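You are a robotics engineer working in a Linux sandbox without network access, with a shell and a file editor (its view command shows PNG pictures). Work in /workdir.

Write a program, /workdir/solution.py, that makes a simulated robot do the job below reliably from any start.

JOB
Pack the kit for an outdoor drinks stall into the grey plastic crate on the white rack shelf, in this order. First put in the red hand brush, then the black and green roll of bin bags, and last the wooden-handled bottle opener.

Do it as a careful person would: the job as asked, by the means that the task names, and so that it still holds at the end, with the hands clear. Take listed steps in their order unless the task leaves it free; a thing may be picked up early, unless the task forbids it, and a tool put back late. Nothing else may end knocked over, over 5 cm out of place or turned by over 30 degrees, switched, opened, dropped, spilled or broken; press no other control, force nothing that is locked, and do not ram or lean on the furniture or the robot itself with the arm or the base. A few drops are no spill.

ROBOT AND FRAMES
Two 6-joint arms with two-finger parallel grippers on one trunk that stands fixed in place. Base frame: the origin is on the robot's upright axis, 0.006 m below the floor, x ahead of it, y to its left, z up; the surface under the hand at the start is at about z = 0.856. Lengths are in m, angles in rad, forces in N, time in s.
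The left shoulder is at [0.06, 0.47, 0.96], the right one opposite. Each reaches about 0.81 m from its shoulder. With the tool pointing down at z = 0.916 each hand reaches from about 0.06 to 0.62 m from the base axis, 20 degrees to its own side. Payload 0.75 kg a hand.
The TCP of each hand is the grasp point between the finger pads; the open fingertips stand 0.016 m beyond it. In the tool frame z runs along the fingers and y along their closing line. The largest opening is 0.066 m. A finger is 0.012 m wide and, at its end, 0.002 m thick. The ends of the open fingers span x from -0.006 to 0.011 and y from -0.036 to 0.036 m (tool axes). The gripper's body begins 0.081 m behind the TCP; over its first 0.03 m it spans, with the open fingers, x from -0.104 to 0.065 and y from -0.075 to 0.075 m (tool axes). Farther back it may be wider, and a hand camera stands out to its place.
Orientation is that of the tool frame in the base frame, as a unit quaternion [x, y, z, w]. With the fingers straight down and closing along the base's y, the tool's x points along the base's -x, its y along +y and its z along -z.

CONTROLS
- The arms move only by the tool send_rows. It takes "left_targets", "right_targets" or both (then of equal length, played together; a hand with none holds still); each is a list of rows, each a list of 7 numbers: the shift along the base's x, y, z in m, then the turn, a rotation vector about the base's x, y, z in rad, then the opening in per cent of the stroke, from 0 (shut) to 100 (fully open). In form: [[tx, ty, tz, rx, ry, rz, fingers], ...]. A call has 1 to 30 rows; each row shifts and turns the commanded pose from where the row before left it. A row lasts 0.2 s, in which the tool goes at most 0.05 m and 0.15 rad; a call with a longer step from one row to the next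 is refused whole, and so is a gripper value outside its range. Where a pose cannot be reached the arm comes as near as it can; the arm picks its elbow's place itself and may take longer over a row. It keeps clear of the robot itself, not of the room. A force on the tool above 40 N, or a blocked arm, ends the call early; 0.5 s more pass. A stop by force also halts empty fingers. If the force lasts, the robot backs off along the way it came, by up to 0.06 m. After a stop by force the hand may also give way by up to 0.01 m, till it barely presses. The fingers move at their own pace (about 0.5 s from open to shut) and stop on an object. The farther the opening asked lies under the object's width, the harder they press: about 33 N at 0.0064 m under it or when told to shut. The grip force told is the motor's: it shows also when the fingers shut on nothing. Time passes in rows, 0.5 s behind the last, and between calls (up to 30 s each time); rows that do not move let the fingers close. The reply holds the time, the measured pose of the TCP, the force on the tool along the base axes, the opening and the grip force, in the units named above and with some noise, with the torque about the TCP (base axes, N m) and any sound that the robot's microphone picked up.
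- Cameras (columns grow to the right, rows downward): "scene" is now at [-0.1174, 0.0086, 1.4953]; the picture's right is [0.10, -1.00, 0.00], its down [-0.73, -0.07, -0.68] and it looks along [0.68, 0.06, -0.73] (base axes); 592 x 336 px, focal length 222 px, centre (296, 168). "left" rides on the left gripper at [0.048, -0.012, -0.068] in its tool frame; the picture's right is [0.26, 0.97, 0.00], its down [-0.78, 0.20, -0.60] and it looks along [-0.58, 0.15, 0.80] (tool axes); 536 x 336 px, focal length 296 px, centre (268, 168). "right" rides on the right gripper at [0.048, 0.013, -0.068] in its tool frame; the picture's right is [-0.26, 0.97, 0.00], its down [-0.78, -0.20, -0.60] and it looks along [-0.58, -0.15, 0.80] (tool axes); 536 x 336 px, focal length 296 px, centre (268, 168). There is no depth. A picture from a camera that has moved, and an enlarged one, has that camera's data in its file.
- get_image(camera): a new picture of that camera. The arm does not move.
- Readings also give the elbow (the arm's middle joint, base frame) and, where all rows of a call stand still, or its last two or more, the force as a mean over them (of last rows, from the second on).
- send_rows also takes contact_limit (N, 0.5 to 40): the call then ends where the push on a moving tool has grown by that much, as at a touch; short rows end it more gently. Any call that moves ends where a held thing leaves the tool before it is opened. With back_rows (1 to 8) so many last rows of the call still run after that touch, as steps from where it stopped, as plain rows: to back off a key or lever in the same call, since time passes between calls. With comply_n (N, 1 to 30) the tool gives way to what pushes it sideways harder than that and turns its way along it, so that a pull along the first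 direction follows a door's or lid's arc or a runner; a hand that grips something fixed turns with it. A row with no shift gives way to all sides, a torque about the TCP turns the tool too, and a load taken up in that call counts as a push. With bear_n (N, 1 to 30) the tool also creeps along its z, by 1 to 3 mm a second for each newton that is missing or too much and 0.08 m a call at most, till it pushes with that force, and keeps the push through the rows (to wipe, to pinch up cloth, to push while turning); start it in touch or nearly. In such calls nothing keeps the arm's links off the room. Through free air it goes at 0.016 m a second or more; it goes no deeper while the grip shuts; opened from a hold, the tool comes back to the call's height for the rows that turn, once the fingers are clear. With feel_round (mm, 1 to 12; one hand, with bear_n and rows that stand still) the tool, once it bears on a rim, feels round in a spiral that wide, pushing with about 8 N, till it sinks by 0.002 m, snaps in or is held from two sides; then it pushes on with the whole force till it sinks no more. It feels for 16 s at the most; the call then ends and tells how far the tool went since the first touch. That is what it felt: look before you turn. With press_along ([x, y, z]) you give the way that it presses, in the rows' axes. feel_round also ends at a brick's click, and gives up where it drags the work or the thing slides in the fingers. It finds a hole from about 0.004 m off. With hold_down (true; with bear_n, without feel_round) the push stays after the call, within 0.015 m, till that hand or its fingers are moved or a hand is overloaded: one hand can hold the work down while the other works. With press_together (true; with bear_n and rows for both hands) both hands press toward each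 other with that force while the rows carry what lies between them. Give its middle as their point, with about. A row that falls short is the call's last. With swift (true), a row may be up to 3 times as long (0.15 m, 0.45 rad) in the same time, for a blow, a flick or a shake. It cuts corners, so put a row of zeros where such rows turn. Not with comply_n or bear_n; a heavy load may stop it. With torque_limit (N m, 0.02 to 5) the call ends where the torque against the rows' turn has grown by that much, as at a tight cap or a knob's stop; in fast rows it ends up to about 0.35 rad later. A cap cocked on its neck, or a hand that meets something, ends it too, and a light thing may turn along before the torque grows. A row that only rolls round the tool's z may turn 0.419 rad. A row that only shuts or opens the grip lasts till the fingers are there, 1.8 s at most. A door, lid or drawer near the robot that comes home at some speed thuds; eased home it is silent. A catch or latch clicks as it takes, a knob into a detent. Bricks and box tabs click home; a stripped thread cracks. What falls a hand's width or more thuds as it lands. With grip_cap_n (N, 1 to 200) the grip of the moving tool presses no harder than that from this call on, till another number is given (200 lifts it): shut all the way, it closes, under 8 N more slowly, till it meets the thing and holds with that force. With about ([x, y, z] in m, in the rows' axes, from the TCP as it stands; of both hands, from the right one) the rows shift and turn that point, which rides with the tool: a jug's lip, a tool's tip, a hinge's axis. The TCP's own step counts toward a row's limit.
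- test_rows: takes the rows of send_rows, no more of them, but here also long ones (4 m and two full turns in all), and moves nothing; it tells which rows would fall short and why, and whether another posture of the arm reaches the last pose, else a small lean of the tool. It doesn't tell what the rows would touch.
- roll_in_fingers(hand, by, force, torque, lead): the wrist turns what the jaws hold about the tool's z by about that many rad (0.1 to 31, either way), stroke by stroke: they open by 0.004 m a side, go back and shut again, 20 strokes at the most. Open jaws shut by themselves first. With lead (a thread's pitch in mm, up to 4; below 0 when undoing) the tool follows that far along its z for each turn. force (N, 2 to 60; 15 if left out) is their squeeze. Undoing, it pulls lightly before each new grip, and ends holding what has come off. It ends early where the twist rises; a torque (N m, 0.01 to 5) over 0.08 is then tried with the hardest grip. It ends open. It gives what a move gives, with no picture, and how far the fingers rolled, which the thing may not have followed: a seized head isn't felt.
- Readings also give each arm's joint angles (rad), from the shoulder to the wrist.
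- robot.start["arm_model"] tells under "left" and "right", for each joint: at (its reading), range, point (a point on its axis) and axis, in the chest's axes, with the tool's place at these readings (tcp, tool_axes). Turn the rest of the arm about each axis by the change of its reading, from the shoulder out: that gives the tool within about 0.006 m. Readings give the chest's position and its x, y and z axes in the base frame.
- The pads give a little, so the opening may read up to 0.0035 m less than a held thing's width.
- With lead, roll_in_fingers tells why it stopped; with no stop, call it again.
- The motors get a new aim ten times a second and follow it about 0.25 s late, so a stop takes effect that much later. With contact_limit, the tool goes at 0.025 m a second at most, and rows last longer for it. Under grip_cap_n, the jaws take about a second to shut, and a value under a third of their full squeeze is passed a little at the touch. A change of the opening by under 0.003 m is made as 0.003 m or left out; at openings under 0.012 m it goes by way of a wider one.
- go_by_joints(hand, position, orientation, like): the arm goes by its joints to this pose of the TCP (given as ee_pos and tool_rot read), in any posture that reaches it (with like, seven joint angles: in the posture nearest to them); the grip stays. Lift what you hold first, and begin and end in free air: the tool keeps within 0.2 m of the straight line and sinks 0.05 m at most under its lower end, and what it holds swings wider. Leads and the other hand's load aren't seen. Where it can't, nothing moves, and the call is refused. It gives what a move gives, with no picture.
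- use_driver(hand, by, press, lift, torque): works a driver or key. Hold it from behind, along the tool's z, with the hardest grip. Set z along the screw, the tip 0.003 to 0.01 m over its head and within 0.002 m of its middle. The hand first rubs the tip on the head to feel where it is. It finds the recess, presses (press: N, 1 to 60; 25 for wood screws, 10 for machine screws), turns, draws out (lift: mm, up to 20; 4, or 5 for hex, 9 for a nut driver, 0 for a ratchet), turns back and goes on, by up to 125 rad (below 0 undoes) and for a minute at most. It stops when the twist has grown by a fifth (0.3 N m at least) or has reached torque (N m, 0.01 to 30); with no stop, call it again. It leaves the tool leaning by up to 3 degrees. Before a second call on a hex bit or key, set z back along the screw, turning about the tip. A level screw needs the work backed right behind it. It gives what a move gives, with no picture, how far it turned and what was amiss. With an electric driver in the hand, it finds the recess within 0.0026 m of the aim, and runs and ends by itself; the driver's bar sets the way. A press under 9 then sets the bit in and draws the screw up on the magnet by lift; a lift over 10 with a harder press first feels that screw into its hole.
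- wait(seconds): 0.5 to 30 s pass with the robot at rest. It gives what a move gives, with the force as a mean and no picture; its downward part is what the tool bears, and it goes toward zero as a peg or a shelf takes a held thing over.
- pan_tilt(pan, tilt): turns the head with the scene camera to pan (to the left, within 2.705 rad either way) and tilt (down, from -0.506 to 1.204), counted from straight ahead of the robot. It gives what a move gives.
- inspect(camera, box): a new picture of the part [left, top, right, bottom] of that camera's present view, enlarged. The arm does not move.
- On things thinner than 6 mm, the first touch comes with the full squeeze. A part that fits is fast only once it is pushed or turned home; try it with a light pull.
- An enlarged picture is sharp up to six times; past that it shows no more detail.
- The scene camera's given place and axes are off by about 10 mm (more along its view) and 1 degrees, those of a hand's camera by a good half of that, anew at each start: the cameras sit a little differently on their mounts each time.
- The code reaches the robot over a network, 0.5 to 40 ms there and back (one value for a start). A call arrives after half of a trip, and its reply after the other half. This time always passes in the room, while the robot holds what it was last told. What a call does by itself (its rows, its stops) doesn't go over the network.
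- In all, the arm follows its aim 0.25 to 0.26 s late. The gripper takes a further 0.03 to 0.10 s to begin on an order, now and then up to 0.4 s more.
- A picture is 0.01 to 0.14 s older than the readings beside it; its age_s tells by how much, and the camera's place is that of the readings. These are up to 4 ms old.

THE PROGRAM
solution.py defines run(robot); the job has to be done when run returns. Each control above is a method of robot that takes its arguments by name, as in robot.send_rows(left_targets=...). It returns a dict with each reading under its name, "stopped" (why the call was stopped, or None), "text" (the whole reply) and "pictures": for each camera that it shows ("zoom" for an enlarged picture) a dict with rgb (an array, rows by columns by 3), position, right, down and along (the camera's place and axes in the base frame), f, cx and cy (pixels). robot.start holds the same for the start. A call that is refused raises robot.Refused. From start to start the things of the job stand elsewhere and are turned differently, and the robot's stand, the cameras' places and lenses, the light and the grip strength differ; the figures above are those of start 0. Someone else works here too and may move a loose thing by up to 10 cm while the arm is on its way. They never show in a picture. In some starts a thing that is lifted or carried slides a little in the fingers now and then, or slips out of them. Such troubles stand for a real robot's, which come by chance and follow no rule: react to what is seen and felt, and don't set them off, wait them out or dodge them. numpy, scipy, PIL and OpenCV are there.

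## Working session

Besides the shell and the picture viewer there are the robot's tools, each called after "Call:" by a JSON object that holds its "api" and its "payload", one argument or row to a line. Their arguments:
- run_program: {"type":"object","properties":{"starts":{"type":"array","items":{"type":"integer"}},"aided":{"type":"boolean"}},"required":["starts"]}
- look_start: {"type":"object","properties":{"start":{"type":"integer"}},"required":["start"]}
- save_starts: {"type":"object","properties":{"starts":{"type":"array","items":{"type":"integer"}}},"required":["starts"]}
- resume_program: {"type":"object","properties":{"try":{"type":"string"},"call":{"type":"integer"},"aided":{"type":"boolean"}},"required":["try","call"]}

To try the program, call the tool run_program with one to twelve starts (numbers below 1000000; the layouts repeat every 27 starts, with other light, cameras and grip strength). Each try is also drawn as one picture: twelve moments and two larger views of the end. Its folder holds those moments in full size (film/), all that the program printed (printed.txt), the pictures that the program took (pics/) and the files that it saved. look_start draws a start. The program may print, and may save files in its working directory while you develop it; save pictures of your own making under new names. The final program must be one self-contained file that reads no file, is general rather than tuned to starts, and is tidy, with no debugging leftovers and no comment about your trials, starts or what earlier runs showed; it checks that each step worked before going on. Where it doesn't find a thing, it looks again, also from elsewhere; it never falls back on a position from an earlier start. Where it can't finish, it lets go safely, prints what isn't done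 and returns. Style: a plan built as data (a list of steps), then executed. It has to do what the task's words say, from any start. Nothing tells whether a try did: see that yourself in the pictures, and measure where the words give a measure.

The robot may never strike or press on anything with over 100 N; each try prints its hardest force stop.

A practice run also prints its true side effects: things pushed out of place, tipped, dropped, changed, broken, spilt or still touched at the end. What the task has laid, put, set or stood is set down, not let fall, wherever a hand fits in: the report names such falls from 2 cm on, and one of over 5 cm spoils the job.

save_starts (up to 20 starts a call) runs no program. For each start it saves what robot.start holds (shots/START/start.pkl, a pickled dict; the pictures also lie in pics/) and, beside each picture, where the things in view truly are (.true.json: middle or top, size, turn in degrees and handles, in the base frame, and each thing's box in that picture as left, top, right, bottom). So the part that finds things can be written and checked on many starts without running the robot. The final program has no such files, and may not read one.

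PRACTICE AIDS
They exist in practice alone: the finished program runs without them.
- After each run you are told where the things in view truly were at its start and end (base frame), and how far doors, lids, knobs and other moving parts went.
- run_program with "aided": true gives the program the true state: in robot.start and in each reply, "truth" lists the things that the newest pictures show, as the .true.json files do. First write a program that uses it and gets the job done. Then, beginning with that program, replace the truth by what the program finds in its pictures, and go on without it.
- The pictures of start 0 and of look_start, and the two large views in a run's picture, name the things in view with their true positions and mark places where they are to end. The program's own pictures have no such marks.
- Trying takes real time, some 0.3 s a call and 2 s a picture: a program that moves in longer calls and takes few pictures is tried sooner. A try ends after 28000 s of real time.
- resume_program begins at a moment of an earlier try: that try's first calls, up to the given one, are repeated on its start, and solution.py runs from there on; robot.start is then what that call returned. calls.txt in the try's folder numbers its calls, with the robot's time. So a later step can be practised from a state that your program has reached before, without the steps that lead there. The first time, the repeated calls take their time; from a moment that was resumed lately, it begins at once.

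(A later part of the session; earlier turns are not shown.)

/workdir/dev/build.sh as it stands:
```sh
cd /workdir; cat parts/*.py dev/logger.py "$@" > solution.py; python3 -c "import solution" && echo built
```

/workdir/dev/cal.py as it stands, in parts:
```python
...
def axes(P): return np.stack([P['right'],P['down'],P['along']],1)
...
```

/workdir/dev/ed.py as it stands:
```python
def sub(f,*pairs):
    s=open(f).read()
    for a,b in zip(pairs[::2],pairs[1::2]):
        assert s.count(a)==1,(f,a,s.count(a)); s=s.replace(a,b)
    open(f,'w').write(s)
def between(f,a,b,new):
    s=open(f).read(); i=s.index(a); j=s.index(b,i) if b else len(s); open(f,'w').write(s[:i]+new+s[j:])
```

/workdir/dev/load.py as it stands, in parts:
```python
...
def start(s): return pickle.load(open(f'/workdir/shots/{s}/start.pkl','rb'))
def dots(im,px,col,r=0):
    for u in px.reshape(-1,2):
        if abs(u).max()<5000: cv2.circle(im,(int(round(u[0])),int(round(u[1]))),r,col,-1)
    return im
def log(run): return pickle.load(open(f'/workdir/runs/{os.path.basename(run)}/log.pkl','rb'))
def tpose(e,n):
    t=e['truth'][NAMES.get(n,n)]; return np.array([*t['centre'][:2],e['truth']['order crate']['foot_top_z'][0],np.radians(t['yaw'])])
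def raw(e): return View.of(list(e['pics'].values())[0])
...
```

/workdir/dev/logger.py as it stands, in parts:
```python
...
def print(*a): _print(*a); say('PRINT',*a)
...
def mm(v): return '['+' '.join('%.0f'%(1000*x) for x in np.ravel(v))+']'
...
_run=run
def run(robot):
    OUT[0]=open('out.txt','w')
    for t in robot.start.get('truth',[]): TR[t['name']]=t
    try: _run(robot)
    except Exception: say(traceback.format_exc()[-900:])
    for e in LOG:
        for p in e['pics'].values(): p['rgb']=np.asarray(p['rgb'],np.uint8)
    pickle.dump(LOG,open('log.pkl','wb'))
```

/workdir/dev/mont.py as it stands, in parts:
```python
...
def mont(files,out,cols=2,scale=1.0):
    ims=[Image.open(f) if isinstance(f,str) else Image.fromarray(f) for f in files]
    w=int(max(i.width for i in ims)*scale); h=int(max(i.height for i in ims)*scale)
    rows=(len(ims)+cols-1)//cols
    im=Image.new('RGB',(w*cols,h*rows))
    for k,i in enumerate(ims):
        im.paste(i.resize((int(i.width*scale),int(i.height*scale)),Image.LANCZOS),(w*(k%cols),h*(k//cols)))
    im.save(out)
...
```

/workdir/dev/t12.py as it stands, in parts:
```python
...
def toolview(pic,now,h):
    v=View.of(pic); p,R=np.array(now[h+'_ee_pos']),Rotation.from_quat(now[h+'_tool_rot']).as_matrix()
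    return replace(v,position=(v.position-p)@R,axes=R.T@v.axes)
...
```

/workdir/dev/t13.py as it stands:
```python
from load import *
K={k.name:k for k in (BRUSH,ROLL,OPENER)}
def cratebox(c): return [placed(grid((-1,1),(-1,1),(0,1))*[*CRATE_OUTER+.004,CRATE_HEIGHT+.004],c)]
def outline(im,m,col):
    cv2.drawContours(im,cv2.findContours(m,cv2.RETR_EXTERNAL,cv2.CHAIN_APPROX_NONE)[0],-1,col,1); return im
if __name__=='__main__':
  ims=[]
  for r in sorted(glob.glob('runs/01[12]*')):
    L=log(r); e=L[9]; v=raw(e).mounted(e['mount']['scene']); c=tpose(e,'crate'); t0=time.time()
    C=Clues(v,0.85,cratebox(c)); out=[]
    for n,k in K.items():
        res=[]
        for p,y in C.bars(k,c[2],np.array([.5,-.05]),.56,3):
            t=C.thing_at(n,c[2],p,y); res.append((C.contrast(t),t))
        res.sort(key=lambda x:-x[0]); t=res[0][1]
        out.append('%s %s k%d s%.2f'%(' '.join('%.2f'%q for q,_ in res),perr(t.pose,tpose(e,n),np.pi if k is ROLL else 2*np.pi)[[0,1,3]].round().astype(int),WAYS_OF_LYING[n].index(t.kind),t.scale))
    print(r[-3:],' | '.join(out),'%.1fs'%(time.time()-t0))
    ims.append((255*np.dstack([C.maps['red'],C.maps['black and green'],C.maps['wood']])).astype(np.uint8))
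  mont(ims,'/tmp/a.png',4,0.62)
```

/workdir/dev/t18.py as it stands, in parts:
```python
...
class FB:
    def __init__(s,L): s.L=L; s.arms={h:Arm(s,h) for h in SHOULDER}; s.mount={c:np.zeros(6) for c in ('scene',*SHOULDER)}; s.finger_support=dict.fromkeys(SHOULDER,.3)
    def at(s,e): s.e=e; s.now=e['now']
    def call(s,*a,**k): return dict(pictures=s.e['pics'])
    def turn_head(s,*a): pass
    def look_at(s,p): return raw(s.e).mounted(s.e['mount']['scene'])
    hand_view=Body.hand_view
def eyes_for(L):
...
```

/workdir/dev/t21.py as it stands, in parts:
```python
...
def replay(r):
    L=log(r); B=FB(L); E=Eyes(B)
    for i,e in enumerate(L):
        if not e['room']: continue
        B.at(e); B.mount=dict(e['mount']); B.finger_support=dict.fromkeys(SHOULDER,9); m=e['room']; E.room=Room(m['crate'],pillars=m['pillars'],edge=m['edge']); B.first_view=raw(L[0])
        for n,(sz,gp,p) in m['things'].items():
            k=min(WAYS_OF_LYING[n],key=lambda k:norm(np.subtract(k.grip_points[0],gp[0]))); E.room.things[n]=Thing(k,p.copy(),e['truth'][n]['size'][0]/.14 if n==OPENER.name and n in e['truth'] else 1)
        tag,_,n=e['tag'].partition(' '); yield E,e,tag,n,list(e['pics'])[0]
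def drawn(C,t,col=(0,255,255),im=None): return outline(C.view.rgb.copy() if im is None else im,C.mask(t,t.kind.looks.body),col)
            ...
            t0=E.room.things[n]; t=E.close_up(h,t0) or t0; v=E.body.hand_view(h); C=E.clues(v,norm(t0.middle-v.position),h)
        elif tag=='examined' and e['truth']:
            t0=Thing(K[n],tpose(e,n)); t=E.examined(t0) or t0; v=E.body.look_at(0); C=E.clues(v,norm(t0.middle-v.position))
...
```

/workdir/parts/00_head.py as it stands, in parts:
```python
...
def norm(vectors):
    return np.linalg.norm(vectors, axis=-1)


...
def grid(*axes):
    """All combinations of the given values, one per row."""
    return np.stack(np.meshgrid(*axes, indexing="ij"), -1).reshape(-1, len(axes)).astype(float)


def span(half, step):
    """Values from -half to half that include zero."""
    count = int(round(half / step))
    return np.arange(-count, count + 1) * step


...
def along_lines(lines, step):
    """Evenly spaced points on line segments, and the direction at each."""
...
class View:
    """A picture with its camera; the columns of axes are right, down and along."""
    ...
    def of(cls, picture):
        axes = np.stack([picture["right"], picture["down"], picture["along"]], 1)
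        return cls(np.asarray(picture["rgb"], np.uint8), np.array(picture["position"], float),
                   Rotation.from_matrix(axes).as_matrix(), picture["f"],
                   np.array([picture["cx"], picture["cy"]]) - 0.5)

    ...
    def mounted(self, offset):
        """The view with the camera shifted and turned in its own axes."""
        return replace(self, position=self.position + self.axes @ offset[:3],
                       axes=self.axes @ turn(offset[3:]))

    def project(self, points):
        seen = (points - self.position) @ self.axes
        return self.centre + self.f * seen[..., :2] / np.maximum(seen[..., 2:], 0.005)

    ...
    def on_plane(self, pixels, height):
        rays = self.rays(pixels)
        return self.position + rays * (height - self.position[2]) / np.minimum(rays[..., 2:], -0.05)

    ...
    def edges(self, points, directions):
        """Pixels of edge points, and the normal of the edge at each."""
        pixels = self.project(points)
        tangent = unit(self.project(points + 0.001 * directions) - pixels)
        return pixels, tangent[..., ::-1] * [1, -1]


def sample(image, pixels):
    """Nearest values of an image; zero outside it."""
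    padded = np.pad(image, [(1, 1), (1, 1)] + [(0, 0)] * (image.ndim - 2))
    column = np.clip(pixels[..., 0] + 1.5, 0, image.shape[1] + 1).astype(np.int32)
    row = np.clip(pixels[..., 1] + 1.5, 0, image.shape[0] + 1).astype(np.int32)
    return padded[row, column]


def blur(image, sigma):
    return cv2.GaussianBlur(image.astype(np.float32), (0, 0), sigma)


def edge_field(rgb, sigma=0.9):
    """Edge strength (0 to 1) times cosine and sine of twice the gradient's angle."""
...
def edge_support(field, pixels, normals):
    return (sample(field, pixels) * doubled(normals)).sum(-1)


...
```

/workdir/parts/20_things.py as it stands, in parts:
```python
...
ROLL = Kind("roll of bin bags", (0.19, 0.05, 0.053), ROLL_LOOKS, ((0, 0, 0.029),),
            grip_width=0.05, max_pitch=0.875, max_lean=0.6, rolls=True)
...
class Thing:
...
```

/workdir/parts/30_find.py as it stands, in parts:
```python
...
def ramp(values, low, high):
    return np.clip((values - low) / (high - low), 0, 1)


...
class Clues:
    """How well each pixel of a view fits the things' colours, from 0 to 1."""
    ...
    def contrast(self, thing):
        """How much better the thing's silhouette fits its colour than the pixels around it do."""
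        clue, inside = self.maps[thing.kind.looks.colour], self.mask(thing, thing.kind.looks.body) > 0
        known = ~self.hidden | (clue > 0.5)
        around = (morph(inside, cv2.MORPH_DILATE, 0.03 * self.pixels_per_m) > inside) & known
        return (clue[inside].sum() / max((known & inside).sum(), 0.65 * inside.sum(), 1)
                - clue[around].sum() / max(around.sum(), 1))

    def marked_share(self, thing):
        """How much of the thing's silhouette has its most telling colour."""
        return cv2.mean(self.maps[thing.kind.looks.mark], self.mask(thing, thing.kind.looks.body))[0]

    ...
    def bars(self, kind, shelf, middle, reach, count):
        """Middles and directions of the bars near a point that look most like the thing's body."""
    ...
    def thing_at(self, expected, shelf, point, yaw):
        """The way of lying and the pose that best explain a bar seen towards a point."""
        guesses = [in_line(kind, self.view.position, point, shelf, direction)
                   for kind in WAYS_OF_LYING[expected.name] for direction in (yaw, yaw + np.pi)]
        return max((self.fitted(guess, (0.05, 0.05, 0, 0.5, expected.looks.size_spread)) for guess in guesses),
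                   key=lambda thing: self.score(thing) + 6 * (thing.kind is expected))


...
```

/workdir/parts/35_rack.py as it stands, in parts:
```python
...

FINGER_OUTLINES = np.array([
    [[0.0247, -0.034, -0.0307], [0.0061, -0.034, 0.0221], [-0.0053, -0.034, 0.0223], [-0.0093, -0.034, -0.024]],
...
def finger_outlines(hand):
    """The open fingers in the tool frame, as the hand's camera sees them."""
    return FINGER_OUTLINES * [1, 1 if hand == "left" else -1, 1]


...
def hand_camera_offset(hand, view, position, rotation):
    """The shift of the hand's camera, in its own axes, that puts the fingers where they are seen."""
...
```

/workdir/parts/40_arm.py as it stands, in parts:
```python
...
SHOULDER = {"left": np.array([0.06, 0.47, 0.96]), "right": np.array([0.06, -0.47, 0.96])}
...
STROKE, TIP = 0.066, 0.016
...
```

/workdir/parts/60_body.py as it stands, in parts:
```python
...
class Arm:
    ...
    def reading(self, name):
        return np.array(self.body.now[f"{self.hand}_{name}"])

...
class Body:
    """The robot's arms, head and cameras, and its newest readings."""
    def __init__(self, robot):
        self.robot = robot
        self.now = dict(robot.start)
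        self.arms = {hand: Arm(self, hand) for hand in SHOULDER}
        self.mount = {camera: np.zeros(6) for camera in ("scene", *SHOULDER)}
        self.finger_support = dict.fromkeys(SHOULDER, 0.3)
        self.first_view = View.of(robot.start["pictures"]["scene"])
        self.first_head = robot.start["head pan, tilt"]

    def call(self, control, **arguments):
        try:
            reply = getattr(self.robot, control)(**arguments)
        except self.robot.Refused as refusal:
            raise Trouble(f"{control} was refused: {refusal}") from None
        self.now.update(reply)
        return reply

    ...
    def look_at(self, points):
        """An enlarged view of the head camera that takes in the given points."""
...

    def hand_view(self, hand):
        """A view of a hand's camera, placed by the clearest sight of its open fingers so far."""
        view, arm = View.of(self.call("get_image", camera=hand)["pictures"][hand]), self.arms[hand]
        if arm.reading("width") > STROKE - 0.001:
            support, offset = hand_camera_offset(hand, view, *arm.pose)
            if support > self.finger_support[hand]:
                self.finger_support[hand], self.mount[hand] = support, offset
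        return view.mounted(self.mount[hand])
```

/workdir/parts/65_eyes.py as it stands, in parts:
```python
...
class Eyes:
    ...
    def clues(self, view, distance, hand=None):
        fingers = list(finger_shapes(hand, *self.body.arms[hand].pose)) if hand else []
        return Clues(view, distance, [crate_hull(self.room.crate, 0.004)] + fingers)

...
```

View /tmp/a.png

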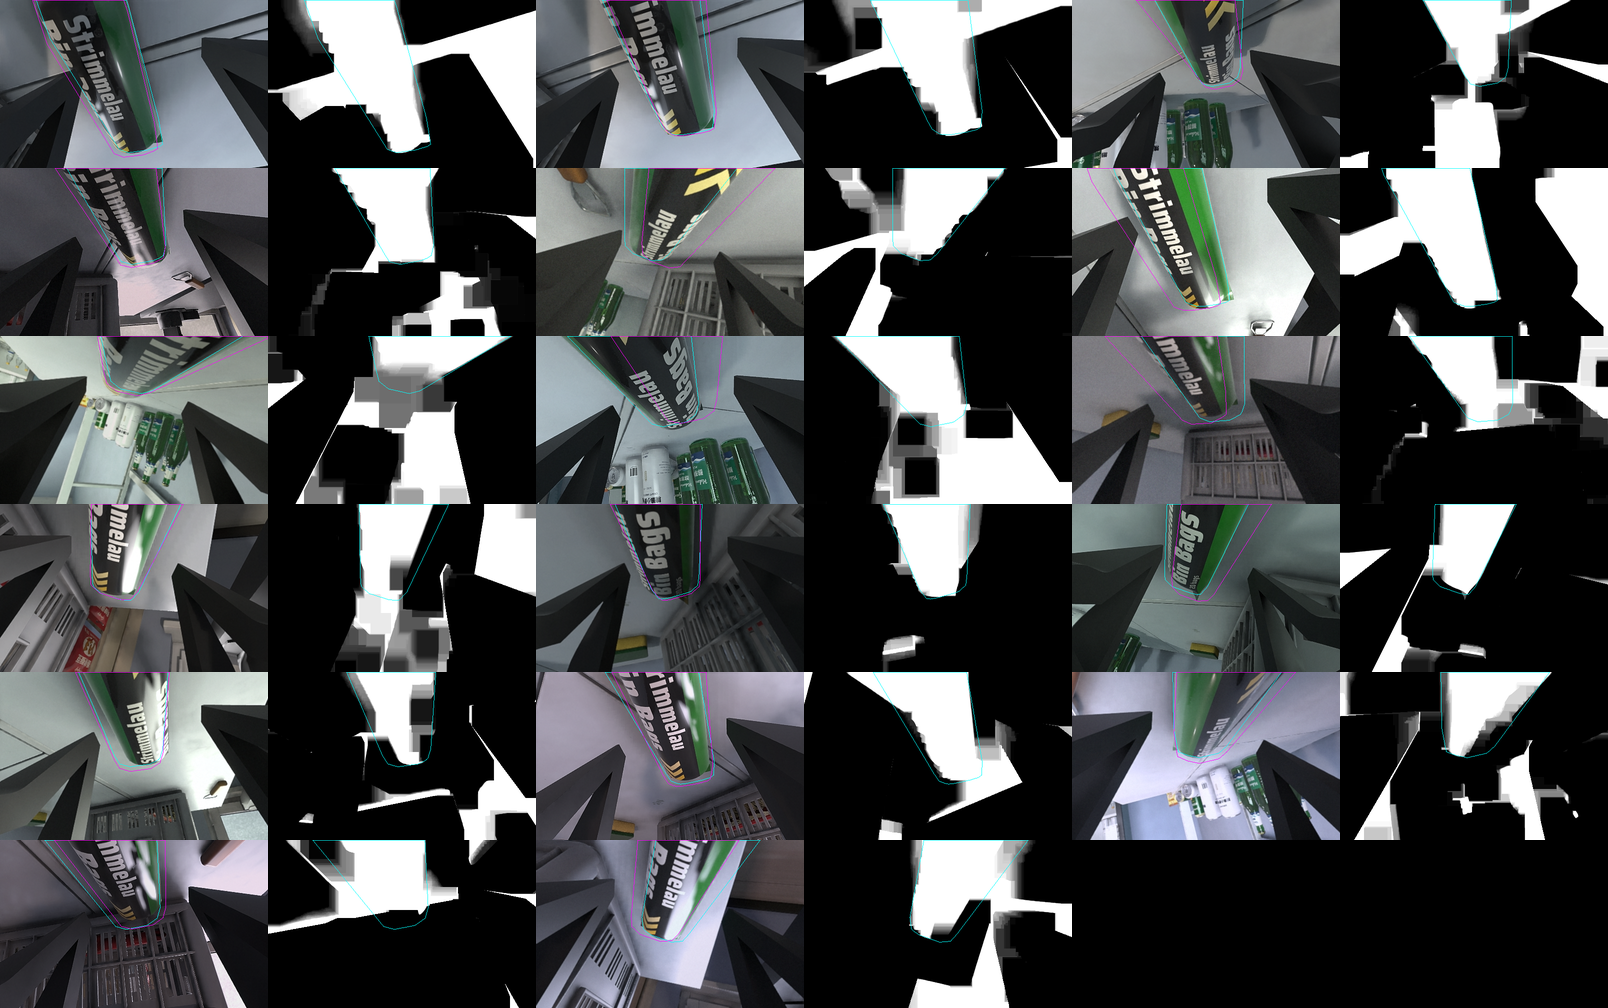

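```bash
cd /workdir && export OMP_NUM_THREADS=1 OPENBLAS_NUM_THREADS=1 && cat > dev/t26.py <<'E'
from t18 import *
for r in sys.argv[1:]:
    L=log(r); B=FB(L)
    for h in SHOULDER:
        out=[]
        for e in L:
            B.at(e)
            if h in e['pics'] and B.arms[h].reading('width')>STROKE-.001:
                v=raw(e); p,R=B.arms[h].pose; s,o=hand_camera_offset(h,v,p,R); out.append('%.2f%s'%(s,mm(v.axes@o[:3]@R)))
        print(r[-3:],h[0],' '.join(out[:9]))
E
python3 dev/t26.py runs/014*
```

```text
108 l 0.65[14 -6 -3] 0.67[14 -6 -3] 0.70[14 -6 -4] 0.65[14 -6 -4] 0.68[12 -6 -6] 0.68[12 -6 -5]
108 r 0.56[12 10 14] 0.65[-9 -5 17] 0.58[14 12 14] 0.68[10 14 -15]
109 l 0.55[9 -12 -14] 0.61[12 -15 -17]
109 r 0.82[3 2 -6] 0.84[3 2 -6]
110 l 0.70[0 -5 1] 0.78[-0 -5 2]
110 r 0.77[8 1 -9] 0.79[8 2 -9]
111 l 0.61[9 -4 6] 0.59[9 -4 6]
111 r 0.76[-3 1 4] 0.55[6 14 -17]
112 l 0.90[-2 -2 2] 0.89[-3 -2 2]
112 r 0.43[5 15 9] 0.39[-11 -12 -14]
113 l 0.60[-3 -12 3] 0.63[-3 -11 3]
113 r 0.75[-7 -4 13] 0.73[-6 -4 13]
114 l 0.67[6 -2 1] 0.65[5 -1 1]
114 r 0.89[0 -5 -0] 0.92[0 -5 -1] 0.90[0 -5 -1] 0.82[0 -5 -1]
115 l 0.75[-5 7 4] 0.70[-5 7 4] 0.78[-6 7 4] 0.79[-5 7 4]
115 r 0.81[-2 3 1] 0.84[-3 3 -0]
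116 l 0.63[11 -2 -5] 0.67[12 -1 -6]
116 r 0.84[-5 7 3] 0.86[-5 7 2] 0.88[-5 7 2]
117 l 0.85[1 -3 -7] 0.78[2 -3 -8]
117 r 0.68[-4 -6 -2] 0.77[-5 -6 -3] 0.74[-4 -6 -3]
118 l 
118 r 0.61[-5 -11 3] 0.62[-4 -10 3]
119 l 0.85[-5 -0 11] 0.82[-6 -0 11] 0.79[-6 -0 11] 0.83[-5 0 10]
119 r 0.79[-1 -3 5] 0.83[-0 -3 5]
```

```bash
cd /workdir && export OMP_NUM_THREADS=1 OPENBLAS_NUM_THREADS=1 && cat > dev/t27.py <<'E'
from t18 import *
ims=[]
for a in sys.argv[1:]:
    r,h=a.split(':'); L=log(r); B=FB(L); n=0
    for e in L:
        B.at(e)
        if h in e['pics'] and B.arms[h].reading('width')>STROKE-.001 and n<2:
            n+=1; v=raw(e); p,R=B.arms[h].pose; t0=time.time(); s,o=hand_camera_offset(h,v,p,R); im=v.rgb.copy(); print(a,v.f,'%.2f'%s,mm(v.axes@o[:3]@R),np.degrees(o[3:]).round(1),'%.1fs'%(time.time()-t0))
            for vv,c in((v,(255,0,255)),(v.mounted(o),(0,255,255))):
                cv2.polylines(im,list(np.int32(vv.project(p+finger_outlines(h)@R.T))),False,c,1)
            ims.append(im)
mont(ims,'/tmp/a.png',4,.75)
E
python3 dev/t27.py 014_start108:right 014_start112:right 014_start109:left 014_start111:right
```

```text
014_start108:right 295.5 0.56 [12 10 14] [0. 0. 0.] 0.2s
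014_start108:right 295.5 0.65 [-9 -5 17] [0. 0. 0.] 0.1s
014_start112:right 295.5 0.43 [5 15 9] [0. 0. 0.] 0.1s
014_start112:right 295.5 0.39 [-11 -12 -14] [0. 0. 0.] 0.1s
014_start109:left 295.5 0.55 [9 -12 -14] [0. 0. 0.] 0.1s
014_start109:left 295.5 0.61 [12 -15 -17] [0. 0. 0.] 0.1s
014_start111:right 295.5 0.76 [-3 1 4] [0. 0. 0.] 0.1s
014_start111:right 295.5 0.55 [6 14 -17] [0. 0. 0.] 0.1s
```

View /tmp/a.png

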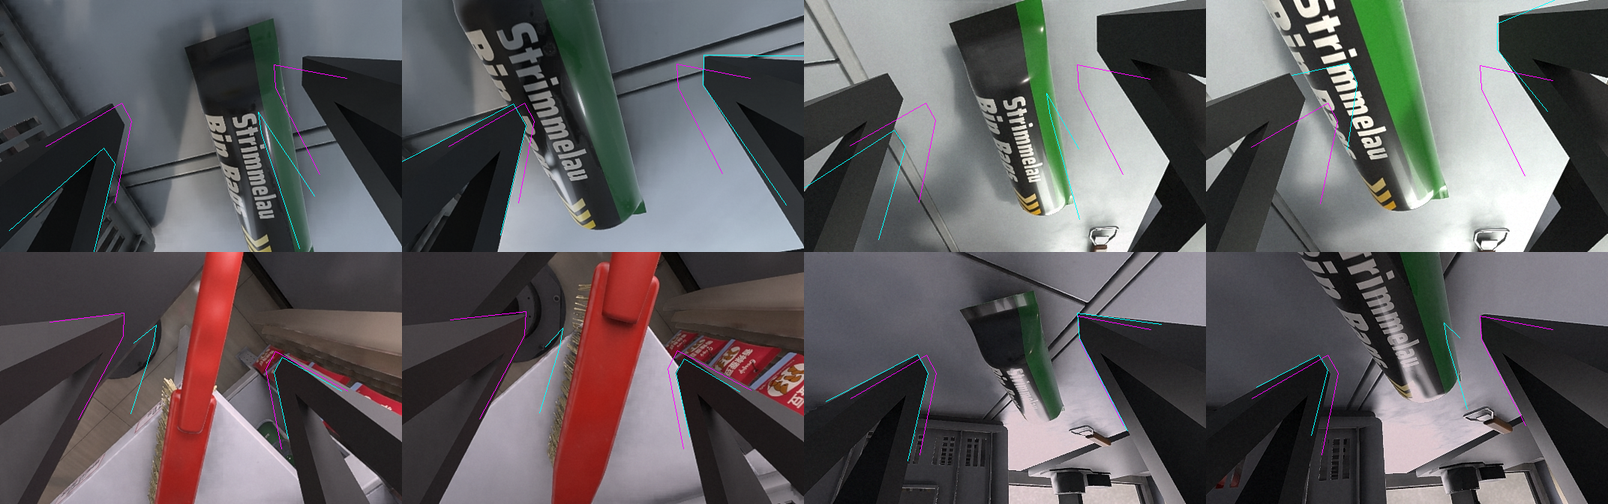

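```bash
cd /workdir && export OMP_NUM_THREADS=1 OPENBLAS_NUM_THREADS=1 && cat > dev/t28.py <<'E'
from t18 import *
# rectified mean edge pictures of the fingers' inner faces
xs=np.arange(-.03,.045,.00025); zs=np.arange(-.055,.03,.00025); ims=[]
for h,runs in (('right',(109,114,115,116,119)),('left',(112,117,119,115,110))):
  acc=[[],[]]
  for r in runs:
    L=log('014_start%d'%r); B=FB(L); best=(0,)
    for e in L:
        B.at(e)
        if h in e['pics'] and B.arms[h].reading('width')>STROKE-.001:
            v=raw(e); p,R=B.arms[h].pose; s,o=hand_camera_offset(h,v,p,R); v=v.mounted(o)
            for i,y in enumerate(finger_outlines(h)[:,0,1]):
                px=v.project(p+grid(xs,[y],zs).reshape(len(xs),len(zs),3)@R.T); acc[i].append(sample(edge_field(v.rgb),px))
  for i,a in enumerate(acc):
    im=np.repeat((norm(np.mean(a,0))*255).astype(np.uint8)[...,None],3,2).copy()
    o=finger_outlines(h)[i]; dots(im,np.c_[(o[:,2]-zs[0]),(o[:,0]-xs[0])]/.00025,(255,0,0),2)
    dots(im,(grid(np.arange(-.05,.03,.01),np.arange(-.02,.045,.01))-[zs[0],xs[0]])/.00025,(0,255,0),1); dots(im,-np.array([zs[0],xs[0]])/.00025,(0,255,0),3); ims.append(im)
mont(ims,'/tmp/a.png',4,1.2)
E
python3 dev/t28.py
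```

```text
(no output)
```

View /tmp/a.png

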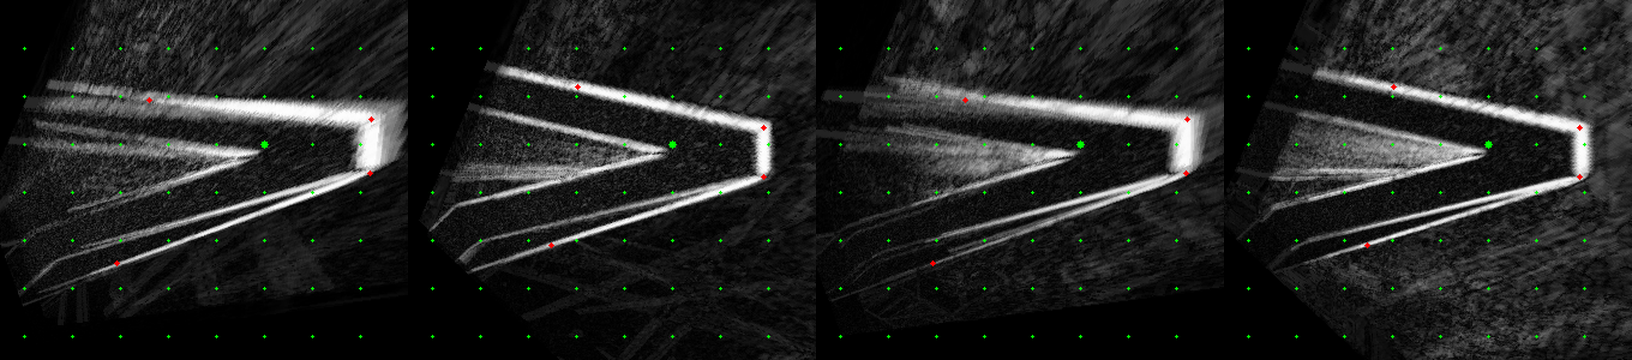

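```bash
cd /workdir && export OMP_NUM_THREADS=1 OPENBLAS_NUM_THREADS=1 && cat > /tmp/e.py <<'E'
import sys; sys.path.insert(0,'dev')
from ed import *
between('parts/35_rack.py','FINGER_OUTLINES =',None,'''FINGER_CORNERS = np.array([
    [[0.0247, -0.0307], [0.0061, 0.0221], [-0.0053, 0.0223], [-0.0093, -0.024],
     [0.0112, -0.03], [0.002, -0.0008], [-0.0022, -0.03], [0.0195, -0.03]],
    [[0.021, -0.0253], [0.0067, 0.0191], [-0.0035, 0.0191], [-0.0121, -0.0198],
     [0.0091, -0.03], [0.0017, -0.0012], [-0.0053, -0.03], [0.0181, -0.03]]])
FINGER_EDGES = np.array([[0, 1], [1, 2], [2, 3], [4, 5], [5, 6], [7, 1]])


def finger_corners(hand):
    """The open fingers in the tool frame: four corners of the outline, three of the window and one of the ridge."""
    return np.insert(FINGER_CORNERS, 1, [[-0.034], [0.034]] if hand == "left" else [[0.034], [-0.034]], 2)


def finger_shapes(hand, position, rotation):
    """Convex parts that cover the open fingers in the hand's picture."""
    tips = finger_corners(hand)[:, :4]
    roots = tips[:, [0, 3]] + 0.7 * (tips[:, [0, 3]] - tips[:, [1, 2]])
    return position + np.concatenate([tips, roots, roots * [1, 2, 1]], 1) @ rotation.T


def hand_camera_offset(hand, view, field, position, rotation):
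    """The shift of the hand's camera, in its own axes, that puts the fingers on the edges of its pictures."""
    points, directions = along_lines((position + finger_corners(hand) @ rotation.T)[:, FINGER_EDGES].reshape(-1, 2, 3), 0.003)
    shift, spread = np.zeros(3), np.array([0.005, 0.005, 0.01])
    for reach, step, sigma in ((3.5, 0.25, 2.5), (0.4, 0.08, 0.8)):
        shifts = shift + grid(*[span(reach, step)] * 3) * spread
        support = edge_support(blur(field, sigma), *view.edges(points - (shifts @ view.axes.T)[:, None], directions))
        shift = shifts[np.argmax(support.mean(1) * (1 - 0.01 * norm(shifts / spread) ** 2))]
    return np.concatenate([shift, np.zeros(3)])
''')
sub('parts/60_body.py','''        self.finger_support = dict.fromkeys(SHOULDER, 0.3)
''','''        self.finger_edges = {hand: edge_field(View.of(robot.start["pictures"][hand]).rgb) for hand in SHOULDER}
''')
between('parts/60_body.py','    def hand_view(',None,'''    def hand_view(self, hand):
        """A view of a hand's camera, placed by where all its pictures so far show the open fingers."""
        view, arm = View.of(self.call("get_image", camera=hand)["pictures"][hand]), self.arms[hand]
        if arm.reading("width") > STROKE - 0.001:
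            self.finger_edges[hand] += edge_field(view.rgb)
            self.mount[hand] = hand_camera_offset(hand, view, self.finger_edges[hand], *arm.pose)
        return view.mounted(self.mount[hand])
''')
sub('dev/logger.py',"    try: _run(robot)","    pickle.dump({h:np.asarray(p['rgb'],np.uint8) for h,p in robot.start['pictures'].items()},open('start.pkl','wb'))\n    try: _run(robot)")
sub('dev/t18.py',"    hand_view=Body.hand_view","    def hand_view(s,h): i=[k for k,x in enumerate(s.L) if x is s.e][0]; return raw(s.e).mounted(s.L[min(i+1,len(s.L)-1)]['mount'][h])")
E
python3 /tmp/e.py; cat > dev/t26.py <<'E'
from t18 import *
for r in sys.argv[1:]:
    L=log(r); B=FB(L)
    for h in SHOULDER:
        out=[]; F=0
        for e in L:
            B.at(e)
            if h in e['pics'] and B.arms[h].reading('width')>STROKE-.001 and len(out)<4:
                v=raw(e); f=edge_field(v.rgb); F=F+f; P=B.arms[h].pose; out.append(hand_camera_offset(h,v,f,*P)[:3])
        if out: o=hand_camera_offset(h,v,F,*P)[:3]; print(r[-3:],h[0],mm(o),mm(norm(np.array(out)-o)),end=' | ')
E
time python3 dev/t26.py runs/01[234]*
cat > dev/t29.py <<'E'
from load import *
ims=[];O=[]
for s in range(40):
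    st=start(s)
    for h in SHOULDER:
        v=View.of(st['pictures'][h]); p=np.array(st[h+'_ee_pos']); R=Rotation.from_quat(st[h+'_tool_rot']).as_matrix(); o=hand_camera_offset(h,v,edge_field(v.rgb),p,R); O.append(o[:3])
        im=(255*(v.rgb/255)**.6).astype(np.uint8); cv2.polylines(im,list(np.int32(v.mounted(o).project(p+finger_corners(h)[:,:4]@R.T))),False,(0,255,255),1); ims.append(im)
O=np.array(O); print('\n',mm(O.mean(0)),mm(O.std(0)),mm(abs(O).max(0))); mont([ims[i] for i in np.argsort(-norm(O/[1,1,2]))[:10]],'/tmp/a.png',5,.55)
E
python3 dev/t29.py
```

```text
t54 l [-1 4 -7] [2 1 2] | t54 r [-5 1 -5] [0 1] | t55 l [1 -5 -7] [1 2 0] | t55 r [1 0 -6] [1 1] | t57 l [0 1 -8] [0 0] | t57 r [4 1 0] [0 0 0] | t58 l [-6 -5 16] [0 0 0 0] | t58 r [-0 -4 -5] [1 0] | t59 l [-3 -8 2] [0 32] | t59 r [3 2 14] [0 1] | t63 l [-5 -3 0] [1 0] | t63 r [-3 -5 10] [1 0] | t66 l [-5 2 8] [1 0 0] | t66 r [0 -1 11] [1 1 33] | t73 l [0 1 2] [1 0] | t73 r [5 2 5] [1 0] | t74 l [-1 -3 7] [1 1 1 1] | t74 r [4 3 2] [1 1 0 0] | 104 r [4 0 2] [0 1] | t81 l [-6 -1 0] [0 0] | t81 r [7 -6 12] [30 1 26 0] | t85 r [-2 0 -2] [0 1 0 0] | t91 l [1 2 11] [1 0 0 0] | t91 r [0 1 -14] [1 20 1 0] | 108 l [-2 -8 -11] [1 23 2 0] | 108 r [-2 -2 18] [1 1 1 40] | 109 l [-2 -2 6] [0 0] | 109 r [1 0 -5] [22 0] | 110 l [-5 -2 2] [0 1] | 110 r [-0 -1 -11] [0 0] | 111 l [-2 -11 0] [1 1] | 111 r [2 -0 6] [1 0] | 112 l [-3 0 3] [0 1] | 112 r [3 8 26] [34 0] | 113 l [-12 -2 3] [0 0] | 113 r [-2 -2 15] [1 2] | 114 l [0 -5 -2] [1 0] | 114 r [-5 1 1] [0 1 0 1] | 115 l [5 3 8] [0 0 1 1] | 115 r [4 1 2] [0 0] | 116 l [1 -5 -12] [1 1] | 116 r [8 1 4] [0 1 0] | 117 l [-2 3 -7] [0 0] | 117 r [-4 6 2] [1 1 0] | 118 r [-8 4 8] [42 48] | 119 l [-2 -2 12] [0 0 1 1] | 119 r [-2 -2 5] [1 0] | 
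 [-1 -0 2] [4 4 8] [9 10 31]
real	1m23.085s
user	1m10.683s
sys	0m12.337s
```

View /tmp/a.png

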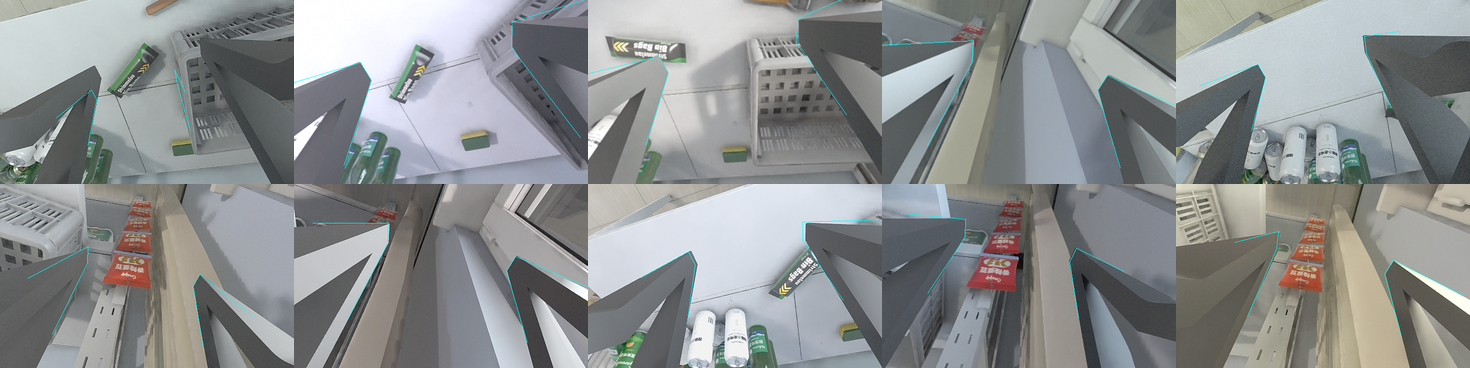

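```bash
cd /workdir && export OMP_NUM_THREADS=1 OPENBLAS_NUM_THREADS=1 && cat > /tmp/e.py <<'E'
import sys; sys.path.insert(0,'dev')
from ed import *
between('parts/35_rack.py','def hand_camera_offset',None,'''def hand_camera_offset(hand, view, field, position, rotation):
    """The shift of the hand's camera, in its own axes, that puts the fingers on the edges of its pictures."""
    lines = (position + finger_corners(hand) @ rotation.T)[:, FINGER_EDGES].reshape(-1, 2, 3)
    (points, directions), spread = along_lines(lines, 0.004), np.array([0.005, 0.005, 0.01])

    def merit(shifts, sigma):
        seen = points - ((shifts * spread) @ view.axes.T)[..., None, :]
        facing = ramp(np.abs((seen - view.position) @ rotation[:, 1]), 0, 0.035)
        support = edge_support(blur(field, sigma), *view.edges(seen, directions))
        return (support * facing).mean(-1) * (1 - 0.01 * norm(shifts) ** 2)

    sideways = grid(span(3, 0.2), span(3, 0.2), [0])
    rough = np.array([depth * Z + sideways[merit(depth * Z + sideways, 2).argmax()] for depth in span(3.5, 0.25)])
    fine = (rough[:, None] + grid(*[span(0.16, 0.08)] * 3)).reshape(-1, 3)
    return np.concatenate([fine[merit(fine, 0.8).argmax()] * spread, np.zeros(3)])
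''')
E
python3 /tmp/e.py; (python3 dev/t29.py > /tmp/o1 &) ; time python3 dev/t26.py runs/01[234]* | tr '|' '\n' | grep -E '\[[^]]*[0-9]{2}[^]]*\] $|118 r|112 r'; cat /tmp/o1
```

```text
 112 r [3 7 26] [0 0] 
 118 r [-8 4 8] [0 2] 

 [-1 -0 2] [3 4 7] [8 10 26]
real	1m9.021s
user	1m7.209s
sys	0m1.440s
```

View /tmp/a.png

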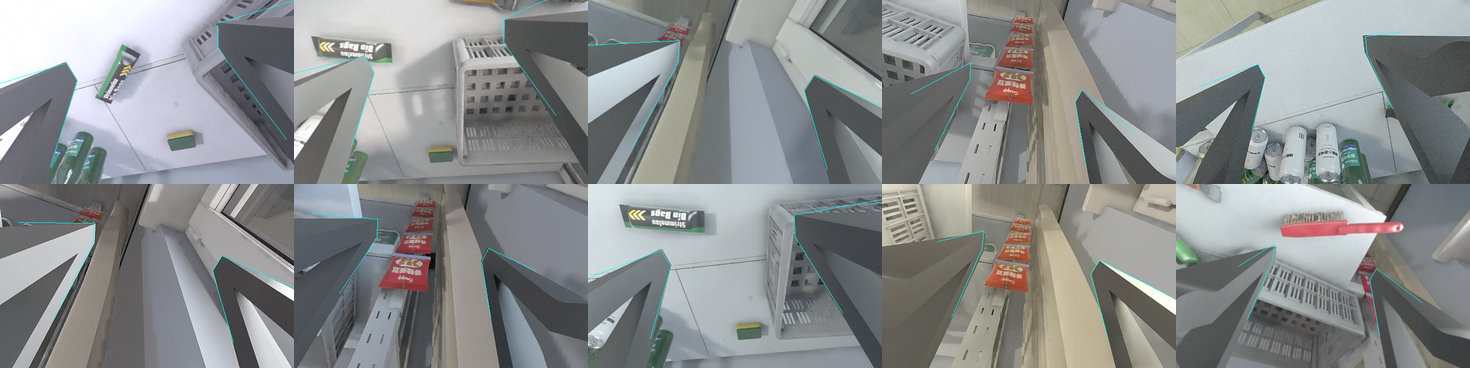

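```bash
cd /workdir && export OMP_NUM_THREADS=1 OPENBLAS_NUM_THREADS=1 && cat > dev/t30.py <<'E'
from t21 import *
ims=[]
for r in sys.argv[1:]:
    k=0; after=False
    for E,e,tag,n,h in replay(r):
        if n!=ROLL.name: continue
        if tag=='confirm': v=E.body.hand_view(h); C=Clues(v,.2); t=Thing(ROLL,tpose(e,n)+[0,0,.012,0]); ims+=[drawn(C,t),(255*np.dstack([C.maps['black'],C.maps['print'],C.maps['print']])).astype(np.uint8)]; after=True
        if tag=='examined' and after and k<4:
            v=E.body.look_at(0); C=E.clues(v,.9); p=v.on_plane(v.size/2,E.room.shelf+.026); b=C.bars(ROLL,E.room.shelf,p,.03,1)
            if not b: continue
            t=C.thing_at(ROLL,E.room.shelf,*b[0])
            if C.contrast(t)>.5: k+=1; ims.append(drawn(C,t)); print(mm(t.pose),C.contrast(t),C.marked_share(t))
mont(ims,'/tmp/a.png',4,.65)
E
python3 dev/t30.py runs/014_start{112,118}; grep -v REJ runs/014_start112/out.txt | tail -22 | cut -c1-220
```

```text
[848 -178 841 2031] 0.5595537584059919 0.5529829532788088
[836 -173 841 1690] 0.5928814625107544 0.5402883057234882
[838 -176 841 1694] 0.6034031221850524 0.5450813788948892
[838 -172 841 1726] 0.5929657604686353 0.5520737450936682
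[825 -293 849 938] 0.5236481300880196 0.3240091886768914
[830 -300 849 773] 0.570641055680909 0.3381610411173057
[828 -297 849 3998] 0.5579226828373556 0.3351986483407077
[713 -664 849 2997] 0.5325003529938032 0.6668338848657759
  eye L[99 -424]81
PRINT Looking again: neither hand can move the roll of bin bags from where it lies
  eye L[100 -425]83
PRINT Looking again: neither hand can move the roll of bin bags from where it lies
  eye L[109 -429]-79
PRINT Looking again: neither hand can move the roll of bin bags from where it lies
  eye L[105 -392]82
PRINT Looking again: neither hand can move the roll of bin bags from where it lies
  eye L[103 -399]82
PRINT Looking again: neither hand can move the roll of bin bags from where it lies
  eye L[108 -428]-83
PRINT Looking again: neither hand can move the roll of bin bags from where it lies
  eye L[103 -406]82
PRINT Looking again: neither hand can move the roll of bin bags from where it lies
PRINT Stopped: the roll of bin bags is still outside the crate. Not done: put the roll of bin bags into the crate; put the bottle opener into the crate; leave the crate in its place
SLIDE [-22 -89 -0] 29.5 left [576 140 841 176]
  STOPPED t=718 stopped in row 15 (left hand): the force on the tool passed its limit  [('[548 280 1160]', '0.580', array([ 11. , -10.2,  16. ]))]
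  STOPPED t=720 stopped in row 4 (left hand): the force on the tool passed its limit a [('[544 280 1161]', '0.580', array([ 1.7, -1.6,  1.2]))]
  STOPPED t=721 stopped in row 4 (left hand): the force on the tool passed its limit a [('[545 279 1163]', '0.581', array([14.3, -9.5, 13. ]))]
  STOPPED t=722 stopped in row 5 (left hand): the force on the tool passed its limit a [('[546 279 1164]', '0.581', array([15. , -9.7, 14.6]))]
  STOPPED t=724 stopped in row 9 (left hand): the arm was blocked (hand on something o [('[554 277 1170]', '0.581', array([-2.8,  0.6, -1.8]))]
PRINT Could not tidy up: stopped in row 9 (left hand): the arm was blocked (hand on something outside); the commanded pose is now the measured one
```

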